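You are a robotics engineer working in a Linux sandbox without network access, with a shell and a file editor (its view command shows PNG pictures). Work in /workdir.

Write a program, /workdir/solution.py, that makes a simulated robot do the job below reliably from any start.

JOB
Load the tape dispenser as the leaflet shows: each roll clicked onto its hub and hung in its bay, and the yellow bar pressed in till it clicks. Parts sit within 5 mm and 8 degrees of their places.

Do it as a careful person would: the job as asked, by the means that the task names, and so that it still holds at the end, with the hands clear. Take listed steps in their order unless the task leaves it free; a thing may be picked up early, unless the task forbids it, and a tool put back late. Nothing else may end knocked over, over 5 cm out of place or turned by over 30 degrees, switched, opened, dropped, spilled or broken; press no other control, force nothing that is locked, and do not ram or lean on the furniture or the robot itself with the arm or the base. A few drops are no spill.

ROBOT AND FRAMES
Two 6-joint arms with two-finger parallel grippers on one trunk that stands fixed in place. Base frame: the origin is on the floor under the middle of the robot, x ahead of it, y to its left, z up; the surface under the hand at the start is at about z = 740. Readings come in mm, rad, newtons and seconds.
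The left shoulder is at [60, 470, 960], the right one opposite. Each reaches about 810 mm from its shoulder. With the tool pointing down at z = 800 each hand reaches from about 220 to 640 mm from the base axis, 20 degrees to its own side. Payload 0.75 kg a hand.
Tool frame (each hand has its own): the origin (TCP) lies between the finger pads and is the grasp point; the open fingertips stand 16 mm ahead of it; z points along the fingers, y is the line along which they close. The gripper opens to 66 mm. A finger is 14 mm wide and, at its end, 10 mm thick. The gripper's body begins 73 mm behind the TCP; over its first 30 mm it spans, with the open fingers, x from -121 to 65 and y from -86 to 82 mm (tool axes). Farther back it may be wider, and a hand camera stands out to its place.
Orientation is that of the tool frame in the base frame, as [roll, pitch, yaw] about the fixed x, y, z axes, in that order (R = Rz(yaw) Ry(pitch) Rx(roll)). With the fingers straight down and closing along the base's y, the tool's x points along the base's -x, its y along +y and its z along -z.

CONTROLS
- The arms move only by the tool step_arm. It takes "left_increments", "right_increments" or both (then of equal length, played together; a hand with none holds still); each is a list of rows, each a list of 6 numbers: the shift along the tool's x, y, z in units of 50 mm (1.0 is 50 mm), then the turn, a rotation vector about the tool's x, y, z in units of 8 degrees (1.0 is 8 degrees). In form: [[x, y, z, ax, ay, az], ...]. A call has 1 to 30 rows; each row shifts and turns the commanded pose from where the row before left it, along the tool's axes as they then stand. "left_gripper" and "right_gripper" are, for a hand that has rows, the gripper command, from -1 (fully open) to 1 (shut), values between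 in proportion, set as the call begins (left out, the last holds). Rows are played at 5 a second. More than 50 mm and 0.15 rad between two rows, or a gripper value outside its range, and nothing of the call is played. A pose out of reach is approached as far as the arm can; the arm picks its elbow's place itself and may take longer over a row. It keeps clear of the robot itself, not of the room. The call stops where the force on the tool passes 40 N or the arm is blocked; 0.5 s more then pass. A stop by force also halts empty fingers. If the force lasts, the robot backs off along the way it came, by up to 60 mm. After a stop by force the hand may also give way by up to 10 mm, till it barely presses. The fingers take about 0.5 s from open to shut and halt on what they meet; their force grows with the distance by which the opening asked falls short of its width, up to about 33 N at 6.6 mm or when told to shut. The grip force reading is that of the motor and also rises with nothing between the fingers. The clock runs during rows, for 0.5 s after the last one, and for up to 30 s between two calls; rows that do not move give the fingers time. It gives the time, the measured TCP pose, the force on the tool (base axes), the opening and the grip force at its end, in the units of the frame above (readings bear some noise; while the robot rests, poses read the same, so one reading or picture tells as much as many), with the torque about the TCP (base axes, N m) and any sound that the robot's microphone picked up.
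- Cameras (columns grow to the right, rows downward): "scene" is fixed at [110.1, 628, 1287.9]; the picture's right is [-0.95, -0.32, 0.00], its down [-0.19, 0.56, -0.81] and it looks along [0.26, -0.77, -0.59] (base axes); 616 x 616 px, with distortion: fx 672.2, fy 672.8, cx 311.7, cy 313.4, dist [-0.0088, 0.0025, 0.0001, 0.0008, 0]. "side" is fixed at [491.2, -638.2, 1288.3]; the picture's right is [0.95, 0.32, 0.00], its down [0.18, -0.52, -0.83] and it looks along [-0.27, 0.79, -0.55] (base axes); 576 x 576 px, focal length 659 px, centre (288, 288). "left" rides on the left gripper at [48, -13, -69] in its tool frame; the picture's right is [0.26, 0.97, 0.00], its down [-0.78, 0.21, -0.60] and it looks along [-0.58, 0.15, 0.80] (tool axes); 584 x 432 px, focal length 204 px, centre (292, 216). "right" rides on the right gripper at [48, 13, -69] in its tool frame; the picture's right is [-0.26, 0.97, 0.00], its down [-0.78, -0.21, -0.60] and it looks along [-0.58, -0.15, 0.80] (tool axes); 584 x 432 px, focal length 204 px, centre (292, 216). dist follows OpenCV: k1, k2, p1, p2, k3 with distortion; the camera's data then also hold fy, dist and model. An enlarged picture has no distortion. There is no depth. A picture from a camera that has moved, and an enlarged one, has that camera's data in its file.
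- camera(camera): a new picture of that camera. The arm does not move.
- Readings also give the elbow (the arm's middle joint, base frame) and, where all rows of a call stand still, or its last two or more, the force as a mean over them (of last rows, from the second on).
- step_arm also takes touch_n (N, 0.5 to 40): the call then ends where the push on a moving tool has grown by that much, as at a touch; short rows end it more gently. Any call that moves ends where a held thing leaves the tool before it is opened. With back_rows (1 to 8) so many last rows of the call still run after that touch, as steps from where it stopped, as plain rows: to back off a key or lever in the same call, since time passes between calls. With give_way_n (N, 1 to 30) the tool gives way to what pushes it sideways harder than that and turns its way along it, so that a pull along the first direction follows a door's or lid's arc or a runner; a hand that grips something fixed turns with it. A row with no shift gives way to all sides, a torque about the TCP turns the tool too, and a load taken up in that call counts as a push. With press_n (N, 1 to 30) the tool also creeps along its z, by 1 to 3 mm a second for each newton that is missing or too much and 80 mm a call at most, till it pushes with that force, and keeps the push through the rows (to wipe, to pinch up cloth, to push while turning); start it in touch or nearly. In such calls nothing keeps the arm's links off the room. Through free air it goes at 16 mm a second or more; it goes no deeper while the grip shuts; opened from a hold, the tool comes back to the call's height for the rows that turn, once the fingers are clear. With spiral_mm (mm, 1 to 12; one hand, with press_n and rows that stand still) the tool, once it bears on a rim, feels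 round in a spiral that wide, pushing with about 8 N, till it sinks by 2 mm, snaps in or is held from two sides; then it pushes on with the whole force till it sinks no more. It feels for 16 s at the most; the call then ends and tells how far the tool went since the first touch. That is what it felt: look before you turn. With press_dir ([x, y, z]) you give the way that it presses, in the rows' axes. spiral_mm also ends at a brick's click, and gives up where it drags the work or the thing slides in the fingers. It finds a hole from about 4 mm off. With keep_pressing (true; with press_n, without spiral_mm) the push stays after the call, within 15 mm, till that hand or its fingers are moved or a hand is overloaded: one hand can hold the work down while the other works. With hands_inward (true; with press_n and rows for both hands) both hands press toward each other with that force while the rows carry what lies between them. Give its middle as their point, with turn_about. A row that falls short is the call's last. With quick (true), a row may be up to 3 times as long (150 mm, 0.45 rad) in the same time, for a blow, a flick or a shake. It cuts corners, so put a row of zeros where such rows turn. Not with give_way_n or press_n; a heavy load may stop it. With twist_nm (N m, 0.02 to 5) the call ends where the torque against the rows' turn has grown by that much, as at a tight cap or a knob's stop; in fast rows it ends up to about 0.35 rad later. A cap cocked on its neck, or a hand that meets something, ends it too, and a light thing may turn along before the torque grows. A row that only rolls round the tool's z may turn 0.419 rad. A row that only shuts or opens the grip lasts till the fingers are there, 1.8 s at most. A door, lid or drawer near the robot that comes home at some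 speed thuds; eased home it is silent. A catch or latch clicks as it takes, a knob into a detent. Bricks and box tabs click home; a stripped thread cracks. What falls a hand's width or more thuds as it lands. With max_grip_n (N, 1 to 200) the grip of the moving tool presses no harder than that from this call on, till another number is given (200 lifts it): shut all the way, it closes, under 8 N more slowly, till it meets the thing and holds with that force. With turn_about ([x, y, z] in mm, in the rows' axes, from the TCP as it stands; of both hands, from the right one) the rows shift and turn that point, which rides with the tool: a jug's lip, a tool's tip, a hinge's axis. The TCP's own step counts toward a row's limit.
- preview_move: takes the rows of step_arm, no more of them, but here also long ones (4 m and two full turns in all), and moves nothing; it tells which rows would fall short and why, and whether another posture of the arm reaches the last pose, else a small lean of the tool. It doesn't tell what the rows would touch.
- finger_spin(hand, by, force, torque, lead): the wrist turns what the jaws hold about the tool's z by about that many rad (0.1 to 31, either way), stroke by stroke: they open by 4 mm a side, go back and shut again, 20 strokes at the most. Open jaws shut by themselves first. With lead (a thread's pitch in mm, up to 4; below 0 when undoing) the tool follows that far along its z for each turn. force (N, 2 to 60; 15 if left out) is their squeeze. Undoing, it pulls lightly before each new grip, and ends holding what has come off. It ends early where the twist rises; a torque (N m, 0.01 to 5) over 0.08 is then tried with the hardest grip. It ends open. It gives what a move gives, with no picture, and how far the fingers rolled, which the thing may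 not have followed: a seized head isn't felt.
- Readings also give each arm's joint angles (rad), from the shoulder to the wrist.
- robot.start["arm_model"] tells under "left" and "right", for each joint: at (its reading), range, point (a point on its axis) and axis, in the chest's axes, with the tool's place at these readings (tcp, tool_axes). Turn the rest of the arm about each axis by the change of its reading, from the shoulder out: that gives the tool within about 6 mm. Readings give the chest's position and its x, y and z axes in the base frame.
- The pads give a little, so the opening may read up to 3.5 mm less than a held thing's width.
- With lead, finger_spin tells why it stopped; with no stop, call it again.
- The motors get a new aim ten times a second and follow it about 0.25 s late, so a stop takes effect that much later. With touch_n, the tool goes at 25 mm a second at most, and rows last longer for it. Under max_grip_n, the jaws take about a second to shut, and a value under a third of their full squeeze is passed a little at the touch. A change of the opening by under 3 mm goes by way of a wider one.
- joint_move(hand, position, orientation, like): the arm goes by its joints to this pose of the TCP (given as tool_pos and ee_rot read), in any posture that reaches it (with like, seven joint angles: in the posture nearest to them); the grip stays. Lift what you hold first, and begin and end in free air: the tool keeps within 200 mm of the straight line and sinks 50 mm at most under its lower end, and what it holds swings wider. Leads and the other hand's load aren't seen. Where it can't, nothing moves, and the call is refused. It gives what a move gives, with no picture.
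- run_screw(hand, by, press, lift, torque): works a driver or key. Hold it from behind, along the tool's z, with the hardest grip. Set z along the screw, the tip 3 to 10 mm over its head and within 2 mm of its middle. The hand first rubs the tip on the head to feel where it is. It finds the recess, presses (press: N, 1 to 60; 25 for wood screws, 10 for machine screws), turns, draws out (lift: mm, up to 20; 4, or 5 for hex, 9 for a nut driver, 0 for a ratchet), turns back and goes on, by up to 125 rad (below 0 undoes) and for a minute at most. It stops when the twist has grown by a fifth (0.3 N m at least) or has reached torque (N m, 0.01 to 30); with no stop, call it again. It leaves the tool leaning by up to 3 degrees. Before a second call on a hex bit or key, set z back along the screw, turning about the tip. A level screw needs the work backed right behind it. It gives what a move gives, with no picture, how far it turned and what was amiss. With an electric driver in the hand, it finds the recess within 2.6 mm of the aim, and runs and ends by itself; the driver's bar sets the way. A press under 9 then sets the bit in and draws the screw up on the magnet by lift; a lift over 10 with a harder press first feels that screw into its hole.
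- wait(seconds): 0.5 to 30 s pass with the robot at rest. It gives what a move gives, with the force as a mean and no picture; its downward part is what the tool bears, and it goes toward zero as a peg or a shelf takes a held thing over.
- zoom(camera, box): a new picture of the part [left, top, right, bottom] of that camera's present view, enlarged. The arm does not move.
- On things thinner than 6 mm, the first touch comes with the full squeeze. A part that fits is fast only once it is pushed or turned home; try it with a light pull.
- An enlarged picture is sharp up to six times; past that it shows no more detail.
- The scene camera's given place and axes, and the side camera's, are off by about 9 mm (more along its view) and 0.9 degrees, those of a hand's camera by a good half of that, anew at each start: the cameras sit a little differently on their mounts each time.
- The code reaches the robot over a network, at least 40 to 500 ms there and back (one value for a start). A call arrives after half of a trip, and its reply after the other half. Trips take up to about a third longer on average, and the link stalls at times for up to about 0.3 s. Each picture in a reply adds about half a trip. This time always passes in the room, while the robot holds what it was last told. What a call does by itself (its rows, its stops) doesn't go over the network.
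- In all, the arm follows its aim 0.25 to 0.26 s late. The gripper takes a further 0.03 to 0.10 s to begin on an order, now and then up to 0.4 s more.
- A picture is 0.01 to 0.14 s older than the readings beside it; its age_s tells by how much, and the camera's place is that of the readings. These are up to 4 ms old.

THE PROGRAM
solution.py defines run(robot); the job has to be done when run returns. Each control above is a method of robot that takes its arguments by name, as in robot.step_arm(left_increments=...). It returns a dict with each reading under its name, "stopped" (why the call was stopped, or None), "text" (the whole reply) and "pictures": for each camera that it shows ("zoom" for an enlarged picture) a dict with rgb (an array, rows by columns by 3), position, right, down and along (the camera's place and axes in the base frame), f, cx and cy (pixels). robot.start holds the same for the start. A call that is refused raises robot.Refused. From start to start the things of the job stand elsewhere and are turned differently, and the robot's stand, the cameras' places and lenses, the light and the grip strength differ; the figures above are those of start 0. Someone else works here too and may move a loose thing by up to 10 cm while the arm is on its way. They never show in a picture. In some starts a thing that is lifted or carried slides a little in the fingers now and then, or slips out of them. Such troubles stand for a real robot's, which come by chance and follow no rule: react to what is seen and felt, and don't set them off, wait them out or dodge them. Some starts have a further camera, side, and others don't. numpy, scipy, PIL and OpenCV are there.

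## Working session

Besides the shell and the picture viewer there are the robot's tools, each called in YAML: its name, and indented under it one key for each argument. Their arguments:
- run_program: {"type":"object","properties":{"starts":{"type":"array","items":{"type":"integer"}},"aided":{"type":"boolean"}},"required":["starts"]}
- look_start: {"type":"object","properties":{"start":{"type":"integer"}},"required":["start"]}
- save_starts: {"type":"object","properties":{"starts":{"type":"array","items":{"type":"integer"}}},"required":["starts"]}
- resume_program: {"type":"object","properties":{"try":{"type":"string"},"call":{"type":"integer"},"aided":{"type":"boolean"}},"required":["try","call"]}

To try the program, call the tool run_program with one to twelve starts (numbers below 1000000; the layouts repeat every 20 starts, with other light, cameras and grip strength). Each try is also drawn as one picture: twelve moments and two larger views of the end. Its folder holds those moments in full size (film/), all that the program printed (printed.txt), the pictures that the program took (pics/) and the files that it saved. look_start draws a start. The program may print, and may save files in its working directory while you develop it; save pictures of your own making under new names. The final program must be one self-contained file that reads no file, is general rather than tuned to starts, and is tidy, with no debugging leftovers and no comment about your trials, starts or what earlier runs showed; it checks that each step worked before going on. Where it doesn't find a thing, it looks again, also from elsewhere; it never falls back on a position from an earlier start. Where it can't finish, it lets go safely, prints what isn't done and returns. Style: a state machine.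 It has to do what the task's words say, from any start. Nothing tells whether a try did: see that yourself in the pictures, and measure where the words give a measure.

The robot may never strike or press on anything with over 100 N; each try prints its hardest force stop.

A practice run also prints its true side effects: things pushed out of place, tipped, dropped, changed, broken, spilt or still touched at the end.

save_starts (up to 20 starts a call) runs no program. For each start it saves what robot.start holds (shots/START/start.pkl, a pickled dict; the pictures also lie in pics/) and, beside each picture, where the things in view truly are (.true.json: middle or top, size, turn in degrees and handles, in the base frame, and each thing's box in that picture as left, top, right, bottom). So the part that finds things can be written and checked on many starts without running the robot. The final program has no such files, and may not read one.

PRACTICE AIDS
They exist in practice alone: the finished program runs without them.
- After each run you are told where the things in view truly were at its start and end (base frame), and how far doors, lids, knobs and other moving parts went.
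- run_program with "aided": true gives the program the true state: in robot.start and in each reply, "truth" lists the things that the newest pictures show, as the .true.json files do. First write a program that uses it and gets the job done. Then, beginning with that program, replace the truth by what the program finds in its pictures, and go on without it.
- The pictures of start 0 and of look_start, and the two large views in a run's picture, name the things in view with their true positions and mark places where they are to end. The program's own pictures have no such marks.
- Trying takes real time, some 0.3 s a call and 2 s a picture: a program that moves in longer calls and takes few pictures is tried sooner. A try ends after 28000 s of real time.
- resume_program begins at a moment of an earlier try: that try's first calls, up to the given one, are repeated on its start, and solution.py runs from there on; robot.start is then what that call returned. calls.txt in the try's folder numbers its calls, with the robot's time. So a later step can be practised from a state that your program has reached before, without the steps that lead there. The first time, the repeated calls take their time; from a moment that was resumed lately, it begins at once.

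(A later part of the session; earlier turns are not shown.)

```bash
cd /workdir; cat src/40_arm.py src/50_eyes.py
```

```text
# ---------------------------------------------------------------- the arms

def camera_pose(picture):
    left, _, right = np.linalg.svd(np.array([picture['right'], picture['down'], picture['along']], float).T)
    pose = move(*picture['position'])
    pose[:3, :3] = left @ right
    return pose


class Arm:
    """One arm as its motors read it. Joint angles are kept unmirrored, the same for both arms."""

    LIMITS = np.array([(-3.05, 3.05), (-1.81, 1.22), (0.04, 3.1), (-3.05, 3.05), (-1.83, 2.19), (-3.05, 3.05)])
    DROOP = np.array([0.0, -0.022, -0.008, 0.0, -0.002, 0.0])
    DROOPS = (-0.003, -0.036, -0.022, -0.007, -0.01, -0.007), (0.003, -0.008, -0.002, 0.007, 0.004, 0.007)
    PLAY = np.array([0.0045, 0.014, 0.006, 0.003, 0.0015, 0.002])
    STIFFNESS = np.array([50, 265, 227, 20, 60, 15])
    AXES = (2, 1, 1, 0, 1, 0)
    UPPER, FORE, HAND = (59.55, 0.0, 300.0), 300.0, 199.7
    LINKS = (move(), move(), move(*UPPER) @ turn(1, -math.pi / 2), move(FORE), move(), move())
    FLANGE = move(HAND) @ turn(1, math.pi / 2)
    REACH = norm(UPPER) + FORE

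    def __init__(self, side, start):
        self.side, self.outward = side, 1 if side == 'left' else -1
        self.signs = np.array([-self.outward, 1, 1, -self.outward, 1, -self.outward])
        self.shoulder = np.add(start['chest position'], start['arm_model'][side]['point'][1]).round()
        self.read(start)
        self.mount = inv(self.pose(self.q)) @ camera_pose(start['pictures'][side])
        self.droop, self.play, self.aim, self.looked_from = self.DROOP, self.PLAY, self.q + self.DROOP, self.q
        self.whole, self.calibrated, self.placed = None, False, False
        self.load, self.way, self.hold, self.asked, self.way_out = None, None, 0.0, self.opening, None

    def read(self, reply):
        """Take in a reply; the reading of the tool's pose sharpens the coarser joint readings."""
        q = np.delete(reply[self.side + '_joint angles'], 2) * self.signs
        weights = np.array([7, 7, 7, 1200, 1200, 1200])
        slopes = self.slopes(self.pose, q) * weights[:, None]
        error = self.gap(self.pose(q), from_angles(reply[self.side + '_tool_pos'], reply[self.side + '_ee_rot'])) * weights
        self.q = q + np.linalg.solve(slopes.T @ slopes + np.eye(6) * 1200 ** 2, slopes.T @ error)
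        self.opening, self.force = reply[self.side + '_opening'], np.array(reply[self.side + '_force'])

    def has_lost_load(self):
        return self.load is not None and self.opening < self.hold - 6

    def is_propped(self):
        """True if something pushes the tool up by more than the joints' friction can explain."""
        return self.force[2] > 6.5

    @staticmethod
    def gap(pose, goal):
        """Shift and turn from one pose to another, in base axes."""
        return np.concatenate([goal[:3, 3] - pose[:3, 3], to_twist(goal @ inv(pose))[3:]])

    def slopes(self, model, q):
        here = model(q)
        return np.array([self.gap(here, model(q + step)) for step in np.eye(6) * 1e-5]).T / 1e-5

    def levers(self):
        """The torque (N m) that each joint gives for one newton at the tool along each base axis."""
        return self.slopes(self.pose, self.q)[:3] / 1000

    def frames(self, q):
        frames = [move(*self.shoulder)]
        for link, axis, angle in zip(self.LINKS, self.AXES, q):
            frames.append(frames[-1] @ link @ turn(axis, angle))
        return frames[1:] + [frames[-1] @ self.FLANGE]

    def pose(self, q):
        return self.frames(q)[-1]

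    def weight(self, q):
        """Roughly the torque of the arm's own weight on each joint (N m)."""
        frames = self.frames(q)
        masses = [(1, 0.0094, frames[2][:3, 3]), (2, 0.0069, frames[3][:3, 3]), (5, 0.0083, carry(frames[6], (-15, 0, -90)))]
        torques = np.zeros(6)
        for j, (frame, axis) in enumerate(zip(frames, self.AXES)):
            lever = sum(force * (point - frame[:3, 3]) for last, force, point in masses if j <= last)
            torques[j] = frame[0, axis] * lever[1] - frame[1, axis] * lever[0]
        return torques

    def overreach(self, pose):
        return norm(pose[:3, 3] - self.HAND * pose[:3, 2] - self.shoulder) - self.REACH

    def solve(self, pose):
        """Both sets of joint angles that give this pose; none if it is out of reach."""
        wrist = pose[:3, 3] - self.HAND * pose[:3, 2] - self.shoulder
        span, upper = norm(wrist), norm(self.UPPER)
        if not 10 < span < self.REACH - 0.1:
            return []
        heading, rise = math.atan2(wrist[1], wrist[0]), math.asin(wrist[2] / span)
        at_shoulder = math.acos((upper ** 2 + span ** 2 - self.FORE ** 2) / (2 * upper * span))
        pitch = math.acos((self.FORE ** 2 + span ** 2 - upper ** 2) / (2 * self.FORE * span)) - rise
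        shoulder = math.pi / 2 - rise - at_shoulder - math.atan2(self.UPPER[0], self.UPPER[2])
        m = (turn(1, -pitch) @ turn(2, -heading) @ pose)[:3, :3] @ self.FLANGE[:3, :3].T
        return [np.array([heading, shoulder, pitch - shoulder + math.pi / 2, math.atan2(s * m[1, 0], -s * m[2, 0]),
                          s * math.acos(min(1.0, max(-1.0, m[0, 0]))), math.atan2(s * m[0, 1], s * m[0, 2])])
                for s in (1, -1)]

    def ease(self, q):
        """1 well inside the arm's range, 0 or less at a joint limit, at full stretch or with the wrist straight."""
        upper = norm(self.UPPER)
        bend = q[2] - math.atan2(self.UPPER[0], self.UPPER[2])
        span = math.sqrt(upper ** 2 + self.FORE ** 2 + 2 * upper * self.FORE * math.cos(bend))
        margins = np.minimum(q - self.LIMITS[:, 0], self.LIMITS[:, 1] - q)
        return min(1.0, (margins.min() - 0.05) / 0.25, (self.REACH - 3 - span) / 30, (abs(q[4]) - 0.2) / 0.4)


# ---------------------------------------------------------------- what is known of the world

class Thing:
    """Something in sight: its pose is in the base frame or, while an arm holds it, in that arm's tool frame.

    rests are its stable poses over the table, the usual one first; yaws and spins are the turns to search by
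    colour and by outline. tumbles are all the attitudes it may have after a fall, twins the poses that look alike.
    riders are the things that sit on it and go where it goes.
    """

    def __init__(self, name, shape, rests, yaws=(0.0,), spins=(0.0,), tumbles=(), twins=()):
        self.name, self.shape, self.rests, self.yaws, self.spins = name, shape, rests, yaws, spins
        self.tumbles, self.twins = [shape.laid(rotation) for rotation in tumbles], twins
        self.pose, self.holder, self.riders, self.round = None, None, [], len(yaws) == 1

    def variances(self, spread):
        return (np.array(spread) * [1, 1, 1, 1, 1, 0.01 if self.round else 1]) ** 2


class World:
    """Kalman filter over the errors of both arms and the poses of the things."""

    BASE, OFFSET, SAG, LOCAL, MOUNT = (slice(6 * k, 6 * k + 6) for k in range(5))
    LOCAL_SPREAD = np.array([1.2, 1.2, 1.2, 0.006, 0.006, 0.006])
    ARM_SPREAD = np.concatenate([(4, 4, 8, 0.01, 0.01, 0.01), [0.025] * 6, (1e-4, 0.002, 0.004, 0.012, 0.012, 0.012),
                                 LOCAL_SPREAD, (4, 4, 8, 0.007, 0.007, 0.007)])
    MIDDLE = move(400, 50, TABLE)

    def __init__(self, arms, things):
        sizes = [30] * len(arms) + [6] * len(things)
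        self.at = {owner: np.arange(end - size, end) for owner, size, end in zip(arms + things, sizes, np.cumsum(sizes))}
        self.state = np.zeros(sum(sizes))
        self.covariance = np.diag(np.concatenate([self.ARM_SPREAD] * len(arms) + [np.ones(6 * len(things))]) ** 2)

    def tool(self, arm, q=None, state=None):
        """Where the tool truly is at these joint readings."""
        q = arm.q if q is None else q
        errors = (self.state if state is None else state)[self.at[arm]]
        bent = arm.pose(q + errors[self.OFFSET] + errors[self.SAG] * arm.weight(q))
        return self.MIDDLE @ from_twist(errors[self.BASE]) @ inv(self.MIDDLE) @ bent @ from_twist(errors[self.LOCAL])

    def mount(self, arm, state=None):
        return arm.mount @ from_twist((self.state if state is None else state)[self.at[arm]][self.MOUNT])

    def camera(self, arm, state=None):
        return self.tool(arm, state=state) @ self.mount(arm, state)

    def pose(self, thing, state=None):
        pose = thing.pose @ from_twist((self.state if state is None else state)[self.at[thing]])
        return pose if thing.holder is None else self.tool(thing.holder, state=state) @ pose

    def in_hand(self, thing):
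        return thing.pose @ from_twist(self.state[self.at[thing]])

    def joints(self, arm, goal, near, rounds=3):
        """The joint readings, nearest to those given, at which the tool is truly at the goal."""
        q = near
        for _ in range(rounds):
            options = arm.solve(goal @ inv(self.tool(arm, q)) @ arm.pose(q))
            if not options:
                return None
            q = min(options, key=lambda option: np.abs(option - near).sum())
        return q

    def put(self, thing, pose, spread, holder=None):
        """Start afresh on a thing, from a pose in the base frame."""
        thing.pose, thing.holder = pose if holder is None else inv(self.tool(holder)) @ pose, holder
        at = self.at[thing]
        self.state[at] = self.covariance[at, :] = self.covariance[:, at] = 0
        self.loosen(thing, spread)

    def loosen(self, thing, spread):
        at = self.at[thing]
        self.covariance[at, at] += thing.variances(spread)

    def drift(self, arm):
        """The part of an arm's error that no model explains changes as the arm moves."""
        kept = math.exp(-norm(arm.q - arm.looked_from) / 2.0 - 0.005)
        at, arm.looked_from = self.at[arm][self.LOCAL], arm.q
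        self.state[at] *= kept
        self.covariance[at, :] *= kept
        self.covariance[:, at] *= kept
        self.covariance[at, at] += (1 - kept ** 2) * self.LOCAL_SPREAD ** 2

    def linearise(self, arm, thing, state):
        """The thing's pose in the arm's camera frame, and how it depends on the state."""
        def seen(at_state):
            return inv(self.camera(arm, at_state)) @ self.pose(thing, at_state)
        pose, slopes = seen(state), np.zeros((6, len(state)))
        for i in np.concatenate([self.at[owner] for owner in {arm, thing, thing.holder or arm}]):
            nudged = state.copy()
            nudged[i] += 1e-5
            slopes[:, i] = to_twist(inv(pose) @ seen(nudged)) / 1e-5
        return pose, slopes

    def expect(self, arm, thing):
        pose, slopes = self.linearise(arm, thing, self.state)
        return pose, slopes @ self.covariance @ slopes.T

    def update(self, arm, thing, fit, gate=math.inf):
        """Take in a fit, unless it disagrees with what is known by more than the gate allows."""
        ray = inv(fit.pose)[:3, 3] - thing.shape.middle
        noise = fit.covariance * 2 + np.diag([0.15] * 3 + [0.002] * 3) ** 2
        noise[:3, :3] += np.outer(ray, ray) * 0.005 ** 2
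        state = self.state
        for _ in range(3):
            pose, slopes = self.linearise(arm, thing, state)
            difference = to_twist(inv(pose) @ fit.pose) + fit.measured + slopes @ (state - self.state)
            if thing.round:
                difference[5] = 0
            weight = np.linalg.inv(slopes @ self.covariance @ slopes.T + noise)
            gain = self.covariance @ slopes.T @ weight
            state = self.state + gain @ difference
        if difference @ weight @ difference > gate:
            return False
        self.state = state
        self.covariance -= gain @ slopes @ self.covariance
        self.covariance = (self.covariance + self.covariance.T) / 2
        return True


# ---------------------------------------------------------------- looking

RESTING = (1.0, 1.0, 0.2, 0.002, 0.002, 0.02)
SHIFTED = (40.0, 40.0, 0.2, 0.002, 0.002, 0.4)
GRASPED = (2.5, 2.5, 2.5, 0.05, 0.05, 0.05)
ASKEW = (7.0, 7.0, 7.0, 0.15, 0.15, 0.15)
ROUGH = (7.0, 7.0, 6.0, 0.03, 0.03, 0.07)
ENOUGH_SHOWING = 0.2


class Eyes:
    """Takes pictures with the hand cameras and keeps the world up to date."""

    def __init__(self, robot, world, room, fingers):
        self.robot, self.world, self.room, self.fingers = robot, world, room, fingers
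        self.arms, self.things = room.arms, room.things

    def view(self, arm, picture):
        """A whole picture, which also gives the camera's colour balance."""
        arm.whole = View(picture, colour_gains(picture))
        return arm.whole

    def snap(self, arm):
        for each in self.arms:
            self.world.drift(each)
        return self.view(arm, self.robot.camera(camera=arm.side)['pictures'][arm.side])

    def close_up(self, arm, targets):
        """An enlarged picture of shapes, each given with its pose in the camera's frame and its leeway in mm."""
        size, pixels = arm.whole.size, []
        for shape, pose, leeway in targets:
            corners = np.clip(arm.whole.project(carry(pose, shape.corners)), 0, size)
            margin = 8 + leeway * arm.whole.f / norm(pose[:3, 3])
            pixels += [corners.min(0) - margin, corners.max(0) + margin]
        low, high = np.clip(np.min(pixels, 0), 0, size), np.clip(np.max(pixels, 0), 0, size)
        half = size / 2 * np.clip(((high - low) / size).max(), 0.25, 1.0)
        middle = np.clip((low + high) / 2, half, size - half)
        reply = self.robot.zoom(camera=arm.side, box=[int(v) for v in (*(middle - half), *(middle + half))])
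        return View(reply['pictures']['zoom'], arm.whole.gains)

    def blockers(self, arm, ignored, tool=None):
        """What may block the arm's camera, with the tool where it is or at another pose."""
        world = self.world
        here = inv(world.camera(arm))
        there = here if tool is None else inv(tool @ world.mount(arm))
        hands = [(hand_shape(each.opening), (here if each is arm else there) @ world.tool(each)) for each in self.arms]
        return hands + [(thing.shape, (here if thing.holder is arm else there) @ world.pose(thing))
                        for thing in self.things if thing not in ignored and thing.pose is not None]

    def showing(self, arm, thing, tool=None):
        """The share of a thing's outline that is in sight."""
        camera = self.world.camera(arm) if tool is None else tool @ self.world.mount(arm)
        return Outline(arm.whole, thing.shape, inv(camera) @ self.world.pose(thing), self.blockers(arm, [thing], tool), 200).share

    def calibrate(self, arm, view):
        """The fingers in the picture show how the camera sits on the hand. True if they did."""
        self.fingers.shape = fingers_shape(arm.opening)
        self.world.put(self.fingers, self.world.tool(arm), (0.2, 0.1, 0.2, 0.001, 0.001, 0.001), arm)
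        expected, covariance = self.world.expect(arm, self.fingers)
        fit = best_fit(view, self.fingers.shape, expected, covariance, [])
        return fit.good and self.world.update(arm, self.fingers, fit, 40)

    def absorb(self, arm, thing, fit, fresh=None):
        """Take in a fit, starting from a fresh pose and spread if given. If it disagrees, then the thing has shifted."""
        world = self.world
        seats = [inv(world.pose(thing)) @ world.pose(rider) for rider in thing.riders]
        if fresh:
            world.put(thing, *fresh)
        for spread in (np.zeros(6), GRASPED if thing.holder else 3 * np.array(RESTING), ASKEW):
            world.loosen(thing, spread)
            taken = world.update(arm, thing, fit, 35)
            if taken:
                break
        for rider, seat in zip(thing.riders, seats):
            world.put(rider, world.pose(thing) @ seat, GRASPED)
        return taken

    def track(self, arm, view, thing):
        """Fit a thing near where it should be. True if it was seen there."""
        expected, covariance = self.world.expect(arm, thing)
        shape, blockers = thing.shape.held() if thing.holder else thing.shape, self.blockers(arm, [thing])

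        def attempt(slack):
            return best_fit(view, shape, expected, covariance + np.diag(thing.variances(slack)), blockers)
        fit = attempt(GRASPED if thing.holder else 2 * np.array(RESTING))
        if not fit.sure:
            second = attempt(ASKEW)
            fit = second if second.coloured and second.quality > fit.quality + 0.04 else fit
        return fit.good and fit.share > ENOUGH_SHOWING / 2 and self.absorb(arm, thing, fit)

    def look(self, arm, things):
        """Take an enlarged picture of things. Returns those that should be in sight but are not where they were."""
        for each in self.arms:
            self.world.drift(each)
        things = [thing for thing in things if self.showing(arm, thing) > ENOUGH_SHOWING]
        if not things:
            return []
        expectations = [self.world.expect(arm, thing) for thing in things]
        view = self.close_up(arm, [(thing.shape, pose, 3 * math.sqrt(covariance[:3, :3].trace()))
                                   for thing, (pose, covariance) in zip(things, expectations)])
        return [thing for thing in things if not self.track(arm, view, thing)]

    def search(self, arm, view, thing, blockers, fallen):
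        """Likely poses of a thing in a whole picture, the best first. One that has fallen may lie anyhow and on anything."""
        camera, shape, favour = self.world.camera(arm), thing.shape, functools.partial(self.room.favour, thing)
        upright = [turn(2, yaw) @ thing.rests[0] for yaw in thing.yaws]
        poses = [pose @ turn(2, spin) for pose in colour_peaks(view, camera, shape, upright, favour, 1) for spin in thing.spins]
        for pose in colour_peaks(view, camera, shape, thing.tumbles, favour, 30) if fallen else []:
            ray = camera[:3, 3] - carry(pose, shape.middle)
            poses += [shifted(pose, ray / ray[2], height) for height in (0, 35, 70)]
        covariance = np.diag(thing.variances(ASKEW if fallen else ROUGH))
        tries, keep = (1500, 2) if len(poses) < 5 else (600, 1)
        poses += [] if thing.pose is None else [self.world.pose(thing)]
        guesses = sorted((guess for pose in poses
                          for guess in likely_poses(view, shape, inv(camera) @ pose, covariance, blockers, tries, keep)),
                         key=lambda guess: -guess[0])
        fits = [Fit(view, shape, pose, pose, covariance, blockers, Fit.NEAR) for _, pose in guesses[:30 if fallen else 5]]
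        fits = sorted((fit for fit in fits if fit.good and fit.share > (0.35 if fallen else 0.6)), key=lambda fit: -fit.quality)
        return [fit.pose for fit in fits]

    def identify(self, arm, thing, poses, blockers, fallen):
        """The best fit in close-ups of a thing at these poses in the camera's frame; None if there is no sure one."""
        camera, shape, worths = self.world.camera(arm), thing.shape, {}
        covariance = np.diag(thing.variances(ASKEW if fallen else np.array(ROUGH) / 2))
        for pose in poses:
            view = self.close_up(arm, [(shape, pose, 10)])
            fit = best_fit(view, shape, pose, covariance, blockers)
            rivals = [best_fit(view, shape, fit.pose @ twin, covariance, blockers) for twin in thing.twins] if fallen else []
            for each in [fit] + rivals:
                if each.sure and (not fallen or self.room.supports(thing, camera @ each.pose)):
                    worths[each] = each.quality - 0.5 * view.mismatch(shape, each.pose)
            if worths and not fallen:
                break
        return max(worths, key=worths.get, default=None)

    def adopt(self, arm, thing, fit):
        """Start afresh on a thing from a fit, taking it to rest on the table where it looks so."""
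        pose = self.world.camera(arm) @ fit.pose
        rest = max(thing.rests, key=lambda each: (pose @ inv(each))[2, 2])
        footing, spread = pose @ inv(rest), 3 * np.array(ASKEW)
        if not thing.tumbles or footing[2, 2] > 0.975 and abs(footing[2, 3] - TABLE) < (14 if arm.placed else 40):
            footing[2, 3] = TABLE
            pose, spread = aligned(footing, 2, UP) @ rest, SHIFTED
        return self.absorb(arm, thing, fit, (pose, spread))

    def detect(self, arm, view, thing, fallen):
        """Search a whole picture for a thing and make sure in a close-up. True if it was found."""
        blockers = self.blockers(arm, [thing, *thing.riders])
        fit = self.identify(arm, thing, self.search(arm, view, thing, blockers, fallen)[:3], blockers, fallen)
        return fit is not None and self.adopt(arm, thing, fit)

    def examine(self, arm, thing):
        """Make sure from close by which way up a fallen thing lies. True if that could be seen."""
        self.snap(arm)
        expected, middle = self.world.expect(arm, thing)[0], thing.shape.middle
        fit = self.identify(arm, thing, [expected], self.blockers(arm, [thing]), True)
        return fit is not None and norm(carry(fit.pose, middle) - carry(expected, middle)) < 25 and self.adopt(arm, thing, fit)
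```

```bash
cd /workdir; cat src/60_motion.py
```

```text
# ---------------------------------------------------------------- keeping clear

TIP = move(PAD_X, 0, FINGERTIP)
BODY_BALLS = np.array([(x, y, -79, 5) for x in (-12, 12) for y in (-71, -58, -44, -28, -10, 10, 28, 44, 58, 71)]
                      + [(side * (26 - abs(y) / 7), y, -93, 6) for side in (1, -1) for y in range(-70, 71, 20)]
                      + [(x, y, z, 16) for x, z in ((-76, -122), (-98, -106)) for y in (-10, 10)]
                      + [(-45, 0, -120, 16), (53, 6, -77, 15), (53, -6, -77, 15), (-6, 0, -118, 33), (0, 0, -165, 40)], float)


def finger_balls(opening):
    return np.array([(x, side * (opening / 2 + y), z, r) for side in (1, -1) for x, y, z, r in (
        (1, 1, 13, 3), (5.5, 1, 13, 3), (-1, 2, 4, 5), (6, 2, 4, 5), (-3, 5, -8, 7), (7, 5, -8, 7), (-7, 9, -22, 11),
        (7, 9, -22, 11), (-15, 11, -42, 15), (14, 11, -42, 15), (-12, 12, -62, 15), (10, 12, -62, 15))])


def ball_gap(some, others):
    near = others[norm(others[:, :3] - some[:, :3].mean(0)) < 450]
    return (cdist(some[:, :3], near[:, :3]) - some[:, 3:] - near[:, 3]).min(initial=99)


class Room:
    """Distances between an arm, with what it holds, and everything else."""

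    def __init__(self, world, arms, things):
        self.world, self.arms, self.things = world, arms, things
        self.front, self.back, self.left, self.right = 250.0, 650.0, 400.0, -400.0
        self.stands = []
        self.stand_shape = Shape([lathe([(25, 0), (25, 40)])], tubes=[(-99, 25, 0, STAND_TOP + FLANGE_LOW)])

    def mark_out(self, hubs):
        """The hubs' stands mark the work place: table edge in front, leaflet behind, other things to both sides."""
        places = np.array([self.world.pose(hub)[:3, 3] for hub in hubs])
        self.stands = [move(x, y, TABLE) for x, y, _ in places]
        self.front, self.back = places[:, 0].max() - 205, places[:, 0].max() + 59
        self.left, self.right = places[:, 1].max() + 105, places[:, 1].min() - 170

    def favour(self, thing, x, y):
        """How likely a thing is to lie at these places."""
        free = (y < self.left) & (y > self.right + 75)
        for other in self.things:
            if other is not thing and other.round and other.pose is not None and other.holder is None:
                middle = carry(self.world.pose(other), other.shape.middle)
                free &= np.hypot(x - middle[0], y - middle[1]) > other.shape.radius + 6
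        return (x < self.back + 15) * np.where(free, 1.0, 0.3)

    @staticmethod
    def links(arm, tool, q):
        """Balls (x, y, z, radius) along the upper arm and the forearm."""
        elbow = arm.shoulder + (turn(2, q[0]) @ turn(1, q[1]))[:3, :3] @ arm.UPPER
        wrist = tool[:3, 3] - arm.HAND * tool[:3, 2]
        steps = np.arange(1, 7)[:, None] / 6
        return np.c_[np.vstack([arm.shoulder + (elbow - arm.shoulder) * steps, elbow + (wrist - elbow) * steps]), np.full(12, 45)]

    def arm_balls(self, arm, tool, q, opening):
        hand = np.vstack([finger_balls(opening), BODY_BALLS])
        return np.vstack([np.c_[carry(tool, hand[:, :3]), hand[:, 3]], self.links(arm, tool, q)])

    def surroundings(self, points):
        x, y, z = (points - (0, 0, TABLE)).T
        leaflet = np.maximum((self.back - x) * 0.88 + z * 0.47, z - 280)
        tall = np.max([self.left + 200 - y, z - 200, 250 - x], 0)
        return np.min([z, leaflet, tall, np.maximum(self.left - y, z - 90), np.maximum(y - self.right, z - 50),
                       np.maximum(x - 200, z - 105)], 0)

    def leeway(self, thing, points):
        """How far points of a thing that lies on the table are from all else."""
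        gaps = [other.shape.distance(carry(inv(self.world.pose(other)), points)).min() for other in self.things
                if other is not thing and other.pose is not None]
        gaps += [self.stand_shape.distance(carry(inv(stand), points)).min() for stand in self.stands]
        return min(*gaps, self.back - points[:, 0].max())

    def supports(self, thing, pose):
        """False if a thing at this pose would lie in the table, or hang in the air with nothing near it."""
        height = thing.shape.lowest(pose) - TABLE
        return height > -14 and (height < 14 or self.leeway(thing, carry(pose, thing.shape.hull)) < 18)

    def checker(self, arm, opening, other_arm, cargo=None, touching=()):
        """A function of a tool pose and its joint angles that gives the least gap to anything, in mm.

        The other arm is given as balls. The fingers and the cargo (points in the tool frame) may touch
        the things named in touching.
        """
        world = self.world
        solids = [(thing.shape, inv(world.pose(thing)), thing in touching) for thing in self.things
                  if thing.pose is not None and thing.holder is not arm and not (thing.holder and thing in touching)]
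        solids += [(self.stand_shape, inv(stand), bool(touching)) for stand in self.stands]
        cargo = np.zeros((0, 3)) if cargo is None else cargo
        hand = np.vstack([BODY_BALLS, finger_balls(opening), np.c_[cargo, np.zeros(len(cargo))]])
        body = 12 + len(BODY_BALLS)
        leniency = 1 + 2.0 * (np.arange(12 + len(hand)) >= body) * bool(touching)

        def gap(tool, q, rival=other_arm):
            balls = np.vstack([self.links(arm, tool, q), np.c_[carry(tool, hand[:, :3]), hand[:, 3]]])
            least = min(40, ((self.surroundings(balls[:, :3]) - balls[:, 3]) * leniency).min())
            for shape, into, touched in solids:
                some = balls[:body] if touched else balls
                points = carry(into, some[:, :3])
                near = norm(points - shape.middle) - some[:, 3] < shape.radius + least
                if near.any():
                    least = min(least, (shape.distance(points[near]) - some[near, 3]).min())
            return min(least, ball_gap(balls[:len(balls) - len(cargo) * bool(touching)], rival))
        return gap

    def route(self, arm, goal):
        """Joint angles to pass on the way to a goal, ending with it; None if no clear way is found."""
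        world, start, other = self.world, arm.q, self.arms[1 - self.arms.index(arm)]
        cargo = None if arm.load is None else carry(world.in_hand(arm.load), arm.load.shape.hull)
        checker = self.checker(arm, arm.opening, self.arm_balls(other, world.tool(other), other.q, other.opening), cargo)

        def gap(q):
            return checker(world.tool(arm, q), q)
        ends = [(q, gap(q)) for q in (start, goal)]

        def clear(a, b):
            for t in np.linspace(0, 1, int(np.abs(b - a).max() / 0.05) + 3)[1:-1]:
                q = a + (b - a) * t
                if gap(q) < min(25, *(least - 3 + 60 * np.abs(q - end).max() for end, least in ends)):
                    return False
            return True

        def raised(q, height):
            return world.joints(arm, move(-0.4 * height, 0.4 * height * arm.outward, height) @ world.tool(arm, q), q)
        ways = [[]] + [way for h in (50, 100, 170) for way in
                       ([raised(start, h)], [raised(goal, h)], [raised(start, h), raised(goal, h)])]
        ways += [[(start + goal) / 2 + RANDOM.normal(size=6) * 0.35 - (0, 0.3, 0, 0, 0, 0)] for _ in range(40)]
        for way in ways:
            if all(q is not None and ((q > arm.LIMITS[:, 0] + 0.05) & (q < arm.LIMITS[:, 1] - 0.05)).all() and gap(q) > 25
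                   for q in way) and all(map(clear, [start] + way, way + [goal])):
                return way + [goal]
        return None


# ---------------------------------------------------------------- moving

class Setback(Exception):
    """A step did not work; the job looks at how things stand and goes on from there."""


class Motion:
    """Drives the arms by their joints, making up for the droop and the friction of each."""

    def __init__(self, robot, world, room, arms):
        self.robot, self.world, self.room, self.arms = robot, world, room, arms
        self.clicks, self.popped = 0, False

    def call(self, arm, aim, control, **arguments):
        """Run a control that leaves the arm's motors aiming at these joint angles."""
        reply = control(**arguments)
        for each in self.arms:
            each.read(reply)
        arm.aim = arm.q if reply['stopped'] else aim
        heard = str(reply.get('heard'))
        self.clicks += 'click' in heard or 'snap' in heard
        self.popped |= 'pop' in heard
        if reply['stopped']:
            raise Setback('the %s arm was stopped: %s' % (arm.side, reply['stopped']))
        for each in self.arms:
            if each.has_lost_load():
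                raise Setback('the %s slipped from the %s hand' % (each.load.name, each.side))

    def play(self, arm, aims, still=1, **options):
        poses = [arm.pose(q) for q in (arm.aim, *aims)]
        rows = [(to_twist(inv(a) @ b) / np.repeat([50, math.radians(8)], 3)).tolist() for a, b in zip(poses, poses[1:])]
        self.call(arm, aims[-1], self.robot.step_arm, **{arm.side + '_increments': rows + [[0.0] * 6] * still}, **options)

    def pause(self, arm):
        self.call(arm, arm.aim, self.robot.wait, seconds=0.5)

    def rest(self, arm, **options):
        """Aim the motors so that the arm stays where it is and pushes on nothing."""
        self.play(arm, [(arm.aim + arm.q + arm.droop) / 2, arm.q + arm.droop], 2, **options)

    def grip(self, arm, opening):
        arm.asked = opening
        self.rest(arm, **{arm.side + '_gripper': max(-1.0, 1 - opening / 33)})

    @staticmethod
    def learn(arm, direction):
        """After a free move each joint lags its aim by its droop and its play."""
        miss = (arm.aim - arm.q - arm.droop - direction * arm.play) * np.abs(direction)
        arm.droop = np.clip(arm.droop + miss * (0.25, 0.35, 0.35, 0.25, 0.25, 0.25), *arm.DROOPS)
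        arm.play = np.clip(arm.play + direction * miss * (0.2, 0.35, 0.15, 0.05, 0.03, 0.03), 0.5 * arm.PLAY, 2 * arm.PLAY)

    def swing(self, arm, aim):
        """Turn all joints evenly; where the robot's own planner finds no way, play that move as rows."""
        try:
            self.call(arm, aim, self.robot.joint_move, hand=arm.side, position=arm.pose(aim)[:3, 3].tolist(),
                      orientation=to_angles(arm.pose(aim)), like=np.insert(aim * arm.signs, 2, 0).tolist())
        except self.robot.Refused:
            count = int(np.abs(aim - arm.aim) @ (1.8, 1.8, 1.5, 1, 1, 1) / 0.14) + 1
            aims = np.linspace(arm.aim, aim, count + 1)[1:]
            for first in range(0, count, 25):
                self.play(arm, list(aims[first:first + 25]))

    def travel(self, arm, goal):
        """Go through free air to these joint angles."""
        way = self.room.route(arm, goal)
        if way is None:
            raise Setback('no clear way for the %s arm' % arm.side)
        for q in way:
            direction = np.sign(q - arm.q)
            self.swing(arm, np.clip(q + arm.droop + direction * arm.play, *arm.LIMITS.T))
            if np.abs(arm.q - q).max() > 0.15:
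                raise Setback('the %s arm did not get there' % arm.side)
        self.pause(arm)
        self.learn(arm, direction)

    def step(self, arm, goal, pace=6.0, free=True):
        """Move the tool to a pose nearby, at a pace in mm a row. Returns by how far it missed."""
        q = self.world.joints(arm, goal, arm.q)
        if q is None or np.abs(q - arm.q).max() > 0.8:
            raise Setback('out of reach of the %s arm' % arm.side)
        change, gap = q - arm.q, arm.gap(self.world.tool(arm), goal)
        direction = np.sign(change) * (np.abs(change) > 0.2 * arm.PLAY)
        lead = arm.q + arm.droop + direction * arm.play
        count = min(int(max(norm(gap[:3]), 150 * norm(gap[3:])) / pace) + 1, 28)
        self.play(arm, [lead + change * (k + 1) / count for k in range(count)])
        if free and not arm.is_propped():
            self.learn(arm, direction)
        return norm(arm.gap(self.world.tool(arm), goal) * (1, 1, 1, 40, 40, 40))

    def glide(self, arm, goal, stride=20.0, pace=6.0):
        """Move the tool along a straight line, correcting after each stride."""
        start = self.world.tool(arm)
        way = to_twist(inv(start) @ goal)
        count, miss = int(max(norm(way[:3]), 150 * norm(way[3:])) / stride) + 1, 0.0
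        for k in range(count):
            miss, before = self.step(arm, start @ from_twist(way * (k + 1) / count), pace), miss
            if min(miss, before) > 12 or miss > 5 and arm.is_propped():
                raise Setback('something is in the way of the %s hand' % arm.side)
        return miss

    def settle(self, arm, goal, precision):
        """Glide to a pose and go on correcting until the tool rests close to it, or bears on something just short of it."""
        miss = self.glide(arm, goal, 14.0)
        for attempt in range(10):
            if miss < (5.0 if arm.is_propped() else precision * (1 + 0.03 * attempt + 0.02 * attempt ** 2)):
                return
            if arm.is_propped():
                break
            miss = self.step(arm, goal)
        raise Setback('the %s hand does not get to its place' % arm.side)

    def lower(self, arm, goal, depth):
        """Lower the load to a goal through a mouth at that height above it; where it catches, try a little to the side."""
        for nudge in arm.load.nudges:
            end = move(*self.world.pose(arm.load)[:3, :3] @ nudge) @ goal
            self.glide(arm, shifted(end, UP, depth + 8))
            self.step(arm, shifted(end, UP, depth + 3), 3.0)
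            for height in np.linspace(depth + 3, 0, int(depth / 5) + 3)[1:]:
                miss = self.step(arm, shifted(end, UP, height), 3.0, free=False)
                if miss > (5 if arm.is_propped() else 8):
                    break
            if miss < 4.5:
                return
        raise Setback('the %s has caught on an edge' % arm.load.name)

    def drag(self, arm, shift):
        """Slide what the hand grips over the table, pulling harder for as long as it sticks. Returns how far it went."""
        start, gone, pull = self.world.tool(arm), np.zeros(3), 6.0
        while (shift - gone) @ shift > 3 * norm(shift) and pull < 34 and norm(arm.force) < 32:
            q = self.world.joints(arm, move(*gone) @ start, arm.q)
            if q is None:
                break
            way = shift * (gone @ shift / (shift @ shift) + 15 / norm(shift)) - gone
            aim = q + arm.droop + pull * way / norm(way) @ arm.levers() / arm.STIFFNESS
            self.play(arm, list(np.linspace(arm.aim, aim, 4)[1:]))
            before, gone = gone, (self.world.tool(arm) - start)[:3, 3] * (1, 1, 0)
            pull += np.interp((gone - before) @ shift / norm(shift), (0, 4, 10), (2, 0.2, -1))
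        self.play(arm, list(np.linspace(arm.aim, arm.q + arm.droop, 6)[1:]))
        return gone

    def press(self, arm, force, depth):
        """Push straight down, harder and harder, until something clicks. True if it did."""
        clicks, start = self.clicks, self.world.tool(arm)[:3, 3]
        for level in np.arange(6, force + 0.1, 3):
            missing = np.clip((level * UP - arm.force) * (0.4, 0.4, 0.9), -6, 6)
            self.play(arm, [arm.aim - missing @ arm.levers() / arm.STIFFNESS], 2)
            if self.clicks > clicks or norm(self.world.tool(arm)[:3, 3] - start) > depth:
                break
        self.rest(arm)
        return self.clicks > clicks
```

```bash
cd /workdir; cat src/70_plans.py
```

```text
# ---------------------------------------------------------------- choosing grips and poses

STAND_OFF, OVER_BAY = 70.0, 100.0
SPARE, WIDE_OPEN = 18.0, 66.0
FLIPS, AROUND = (0.0, math.pi), (-4.0, 4.0)
CRAMPED, MOST_SLIDE = 0.15, 39.0


def pinch(lean, flip, inset=0.0):
    """A tool from above, closing along y and leaning about y; the origin lies on the pads, inset from the tips."""
    return turn(1, lean) @ turn(2, flip) @ DOWN @ inv(TIP) @ move(z=inset)


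def optimise(merit, choices, bounds, rounds=20):
    """The highest merit(choice, *values) that differential evolution finds, as (merit, choice, values)."""
    low, high = np.array(bounds, float).T
    size = 4 + 6 * np.count_nonzero(high - low)

    def trial(choice, values):
        return merit(choice, *values), choice, values

    def worth(result):
        return result[0]
    crowds = [sorted((trial(choice, RANDOM.uniform(low, high)) for _ in range(6 * size)), key=worth)[-size:] for choice in choices]
    for generation in range(1, rounds + 1):
        for crowd in crowds:
            for k, (_, choice, values) in enumerate(crowd):
                a, b, leader = (crowd[i][2] for i in (*RANDOM.choice(size, 2, replace=False), -1 - RANDOM.integers(size // 4)))
                child = values + RANDOM.uniform(0.4, 0.9) * (leader - values + a - b)
                crowd[k] = max(crowd[k], trial(choice, np.clip(child, low, high)), key=worth)
            crowd.sort(key=worth)
        crowds.sort(key=lambda crowd: crowd[-1][0])
        if generation % 7 == 0:
            crowds = crowds[len(crowds) // 2:]
    return crowds[-1][-1]


def axis_turns(most):
    """Rotations that tip a round thing's axis every way, by up to so many degrees."""
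    return [turn(2, around) @ turn(1, tip) for tip in degrees(*range(0, most + 1, 18))
            for around in np.linspace(0, 2 * math.pi, 1 + int(17 * math.sin(tip)), endpoint=False)]


class Way:
    """One way to hold a part. In its frame the pads meet at the origin, close along y and come from +z.

    The number where, from -4 to 4, slides that frame along a straight part or turns it about a round one.
    """

    def __init__(self, width, frame, slide=0.0, aside=0.0):
        self.width, self.frame, self.slide, self.aside = width, frame, slide, aside

    def at(self, where):
        return (move(where * self.slide) if self.slide else turn(2, where)) @ self.frame

    def grip(self, flip, lean, where, shallow=0.0, tilt=0.0, skew=0.0):
        """The tool in the part's frame. With tilt or skew, the part turns to the closing fingers."""
        return (self.at(where) @ move(z=2.5 * abs(math.sin(lean))) @ turn(2, skew) @ turn(0, tilt)
                @ pinch(lean, flip, 5 - shallow) @ move(self.aside))

    def cost(self, lean, where, shallow=0.0, tilt=0.0, skew=0.0):
        return 0.25 * abs(lean) + (where * self.slide / 150) ** 2 + 0.03 * shallow + 0.3 * abs(tilt) + 0.4 * abs(skew)


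def rim_way(width, middle):
    return Way(width, move(41, 0, middle) @ turn(1, math.pi / 2) @ turn(2, math.pi / 2))


class Part(Thing):
    """A thing that is carried to its base. Only the first of its ways lets it be put there.

    goal(hold, there) is the tool's pose in the base's frame as it does so, given the tool's pose in the
    part's frame and a number from -4 to 4 for what is left free. nudges are the shifts to try where it catches.
    """

    bounds, stand_off, there_cost = [(-0.8, 0.8), AROUND, (0, 0), (0, 0), (0, 0)], STAND_OFF, 0.0
    nudges = [(0, 0, 0), (0, 0, 0), (1.3, 1.3, 0), (-1.3, -1.3, 0), (1.3, -1.3, 0), (-1.3, 1.3, 0)]


class Dispenser(Part):
    """It is never lifted, but may be slid along its y by its post. slide is the next such move, slid their sum."""

    bounds = [(-0.8, 0.8), (-0.5, 0.5), (0, 0), (0, 0), (0, 0)]

    def __init__(self):
        super().__init__('dispenser', dispenser_shape(), [move()], degrees(0, 45, 90, 135), degrees(*range(0, 360, 12)))
        self.base, self.slide, self.slid = self, 0.0, 0.0
        self.ways = [Way(22, move(0, POST_Y, POST_TOP - 7), 5)]

    def goal(self, hold, there):
        return move(y=self.slide) @ hold


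class Bar(Part):
    bounds, placing = [(-0.7, 0.7), AROUND, (0, 3), (-0.5, 0.5), (-0.35, 0.35)], 'set_bar'

    def __init__(self, dispenser):
        shape, faces = bar_shape(), [turn(0, angle) for angle in degrees(0, 90, 180, 270)]
        tumbles = [turn(2, yaw) @ turn(1, pitch) @ face for yaw in degrees(*range(0, 180, 12))
                   for pitch in degrees(0, -20, 20, -40, 40, -65, 65) for face in faces]
        super().__init__('bar', shape, [shape.laid(face) for face in faces], degrees(*range(0, 180, 6)), (0.0,), tumbles,
                         [about((0, 0, 18), face) for face in faces[1:]])
        self.base = dispenser
        self.ways = [Way(width, move(z=18) @ face @ move(z=1), slide)
                     for face, width, slide in zip(faces, (BAR_WIDTH, BAR_HEIGHT - PEG_LENGTH) * 2, (12, 6) * 2)]

    def seat(self, flip=0.0):
        """The bar, pressed home, in the dispenser's frame."""
        return move(0, POST_Y, POST_TOP - PEG_LENGTH) @ turn(2, flip)

    def goal(self, hold, there):
        return self.seat(math.pi * (there > 0)) @ hold


class Roll(Part):
    placing = 'set_roll'

    def __init__(self, name, radius, width, colour, hub):
        super().__init__(name, roll_shape(radius, width, colour), [move()], tumbles=axis_turns(90))
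        self.base, self.width = hub, width
        self.ways = [Way(radius - BORE, move((BORE + radius) / 2, 0, width - 5) @ turn(2, math.pi / 2), aside=PAD_X),
                     rim_way(width, width / 2)]

    def goal(self, hold, there):
        """The roll goes down over its hub until the inner finger is nearly on the drum."""
        lowest = carry(hold, [(-2, 0, FINGERTIP), (8.5, 0, FINGERTIP)])[:, 2].min()
        return move(z=FLANGE_HIGH + self.width + 3 - lowest) @ turn(2, there) @ hold

    def thumbs(self, lean, flip):
        """The wide open fingers with their tips on the roll's upper face."""
        return move(26 - 4 * math.tanh(9 * lean), 0, self.width + 5 * abs(math.sin(lean))) @ pinch(lean, flip)


class Reel(Part):
    """A roll clicked onto its hub. It hangs at the dispenser's x; side is +1 where its flange faces -x."""

    stand_off, there_cost, placing = OVER_BAY, 0.06, 'hang_reel'
    nudges = [(0, 0, along) for along in (0, 1.5, -1.5, 3, -3)]

    def __init__(self, name, radius, width, colours, dispenser, x, side):
        shape = hub_shape(width, colours, radius)
        over = about(shape.middle, turn(0, math.pi))
        super().__init__(name, shape, [move(z=STAND_TOP)], tumbles=axis_turns(180), twins=[over])
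        self.base, self.radius, self.x, self.side = dispenser, radius, x, side
        axle = move(z=FLANGE_HIGH + width + 7)
        self.ways = [rim_way(width + 1, shape.middle[2] - 0.5), Way(2 * AXLE, axle), Way(2 * AXLE, over @ axle)]

    def seat(self, lean=0.0):
        """The hung reel in the dispenser's frame, its x axis leaning from the vertical about the axle."""
        return (move(self.x, SEAT_Y, SEAT_Z) @ turn(0, lean) @ turn(1, self.side * math.pi / 2)
                @ turn(2, math.pi * (self.side > 0)) @ move(*-self.shape.middle))

    def goal(self, hold, there):
        return move(0.5 * self.side) @ self.seat(0.24 * there) @ turn(2, -math.atan2(-hold[1, 2], -hold[0, 2])) @ hold


class Bay:
    """What goes into one bay: at first a hub and a roll, later the reel that they make."""

    def __init__(self, label, hub_label, radius, width, colours, dispenser, x, side):
        self.hub = Thing(hub_label + ' hub', hub_shape(width, colours[1:]), [move(z=STAND_TOP)])
        self.roll = Roll(label + ' roll', radius, width, colours[0], self.hub)
        self.reel = Reel(label + ' reel', radius, width, colours, dispenser, x, side)
        self.parts, self.clicks, self.presses = [self.hub, self.roll], 0, 0


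class Planner:
    """Rates poses by how easily an arm reaches them and how much room they leave."""

    def __init__(self, world, room, arms, parked):
        self.world, self.room, self.arms, self.parked = world, room, arms, parked
        self.failures = []

    def other(self, arm):
        return self.arms[1 - self.arms.index(arm)]

    def is_parked(self, arm):
        return np.abs(arm.q - self.parked[arm]).max() < 0.15

    def checker(self, arm, opening, cargo=None, touching=()):
        """Gaps for one arm while the other is parked."""
        other = self.other(arm)
        rival = self.room.arm_balls(other, other.pose(self.parked[other]), self.parked[other], 66)
        return self.room.checker(arm, opening, rival, cargo, touching)

    def rate(self, arm, gap, pose, back=UP, depth=STAND_OFF):
        """Merit (above 0 if it can be done, 1 at best) and joint angles of a pose that is entered from its back."""
        overreach = arm.overreach(pose)
        if overreach > -1:
            return -0.5 - overreach / 100, None
        q = max(arm.solve(pose), key=lambda angles: arm.ease(angles) - 0.2 * abs(angles[3]))
        read = pose @ inv(self.world.tool(arm, q)) @ arm.pose(q)
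        ease = 1.0
        for at in (shifted(read, back, depth), read):
            if arm.overreach(at) > -1:
                return -0.5 - arm.overreach(at) / 100, None
            near = min(arm.solve(at), key=lambda angles: np.abs(angles - q).sum())
            ease = min(ease, arm.ease(near), 3 - 3 * np.abs(near - q).max())
        merit = min(ease, gap(pose, near) / 18) if ease > -0.3 else ease
        if merit > 0 and back[2] < 0.95:
            merit = min(merit, gap(shifted(pose, back, depth), near) / 18)
        if merit <= 0:
            return merit / 3, near
        repeats = sum(norm(arm.gap(failed, pose) * (1, 1, 1, 60, 60, 60)) < 25 for failed in self.failures)
        return math.sqrt(merit) * (1 - 0.04 * abs(q[3]) - 0.02 * abs(q[5])) * 0.6 ** max(repeats - 1, 0), near

    def placing(self, arm, part):
        """A function of a hold and of where it goes that rates the placing of a part."""
        gap, base = self.checker(arm, part.ways[0].width + 13, touching=[part, part.base]), self.world.pose(part.base)

        def merit(hold, there):
            return self.rate(arm, gap, base @ part.goal(hold, there), UP, part.stand_off)[0] - part.there_cost * abs(there)
        return merit

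    def best_place(self, arm, part):
        """How well and where an arm can place the part as it holds it now."""
        worth, _, (there,) = optimise(self.placing(arm, part), [inv(self.world.in_hand(part))], [AROUND], 6)
        return worth, there

    def best_holds(self, arm, part):
        """How well an arm could place a part, and with what lean, for each flip of the hand."""
        way, placing = part.ways[0], self.placing(arm, part)

        def merit(flip, lean, there):
            return placing(way.grip(flip, lean, 0), there) - way.cost(lean, 0)
        leans = (0, 0) if isinstance(part, Reel) else part.bounds[0]
        return [(worth, flip, how[0]) for worth, flip, how in (optimise(merit, [flip], [leans, AROUND], 6) for flip in FLIPS)]

    def best_grip(self, part):
        """Worth, arm, way, flip and the rest of a grip: one that also places the part, or else one to hand it over."""
        lying = self.world.pose(part)
        ways = [way for way in part.ways if max((lying @ way.at(where))[2, 2] for where in range(-3, 4)) > 0.5]
        gaps = {(arm, way): self.checker(arm, way.width + SPARE, touching=[part]) for arm in self.arms for way in ways}
        placing = {arm: self.placing(arm, part) for arm in self.arms}

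        def picking(arm, way, flip, lean, where, shallow, tilt, skew):
            frame = lying @ way.at(where)
            worth = self.rate(arm, gaps[arm, way], lying @ way.grip(flip, lean, where, shallow, tilt, skew), frame[:3, 2])[0]
            if worth > 0 and skew:
                turned = carry(frame @ turn(2, skew) @ inv(way.at(where)), part.shape.hull)
                worth = min(worth, max(self.room.leeway(part, turned) / 6 + 0.3, 0.5 - 10 * abs(skew)))
            return worth - 0.5 * (1 - frame[2, 2])

        def direct(choice, there, *how):
            (arm, way, flip), worth = choice, picking(*choice, *how)
            return (min(worth, placing[arm](way.grip(flip, *how[:3]), there)) if worth > 0 else worth) - way.cost(*how)

        def indirect(choice, *how):
            (arm, way, _), worth = choice, picking(*choice, *how) - choice[1].cost(*how)
            return max(min(worth, able[self.other(arm)]), 0.4 * min(worth, able[arm])) + 0.1 * worth
        rounds, best = 35 if part.ways[0].slide else 20, (-math.inf,)
        if part.ways[0] in ways:
            worth, choice, how = optimise(direct, list(itertools.product(self.arms, ways[:1], FLIPS)), [AROUND, *part.bounds], rounds)
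            best = (worth, choice, how[1:]) if worth + choice[1].cost(*how[1:]) > 0 else best
        if best[0] < 0.25:
            able = {arm: max(self.best_holds(arm, part))[0] for arm in self.arms}
            other = optimise(indirect, list(itertools.product(self.arms, ways, FLIPS)), part.bounds, rounds)
            best = other if other[0] > best[0] + 0.25 else best
        return (best[0], *best[1], best[2])

    def best_slide(self, dispenser, part, least):
        """The slide of the dispenser that leaves the best grip on a part; 0 if no grip is worth at least so much."""
        here, best = dispenser.pose, 0.0
        for slide in np.array([-1, 1, -0.5, 0.5]) * MOST_SLIDE - dispenser.slid:
            dispenser.pose = here @ move(y=slide)
            pose = self.world.pose(dispenser)
            if pose[0, 3] > self.room.front + 55 and self.room.leeway(dispenser, carry(pose, dispenser.shape.hull)) > 6:
                worth = self.best_grip(part)[0]
                if worth > least and abs(slide) > 8:
                    least, best = worth, slide
        dispenser.pose = here
        return best

    def entry(self, arm, gap, pose, back=UP, depth=STAND_OFF):
        """The joint angles from which a pose is entered."""
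        merit, q = self.rate(arm, gap, pose, back, depth)
        q = self.world.joints(arm, shifted(pose, back, depth), q) if merit > 0 else None
        if q is None:
            raise Setback('the %s arm cannot reach that far' % arm.side)
        return q

    def viewpoint(self, arm, target, distance):
        """Joint angles for a steep view of a point, in the part of the picture that the fingers leave free."""
        heading, gap = math.atan2(*(target - arm.shoulder)[1::-1]), self.checker(arm, arm.opening)
        eye = move(0.16 * distance - arm.mount[0, 3], 0, -arm.mount[2, 3] - distance)

        def pose(lean):
            return move(*target) @ turn(2, heading) @ turn(1, -lean) @ turn(2, -heading) @ DOWN @ eye
        best = max(np.linspace(0, 1, 21), key=lambda lean: self.rate(arm, gap, pose(lean), UP, 0)[0] - 0.4 * lean)
        return self.entry(arm, gap, pose(best), UP, 0)
```

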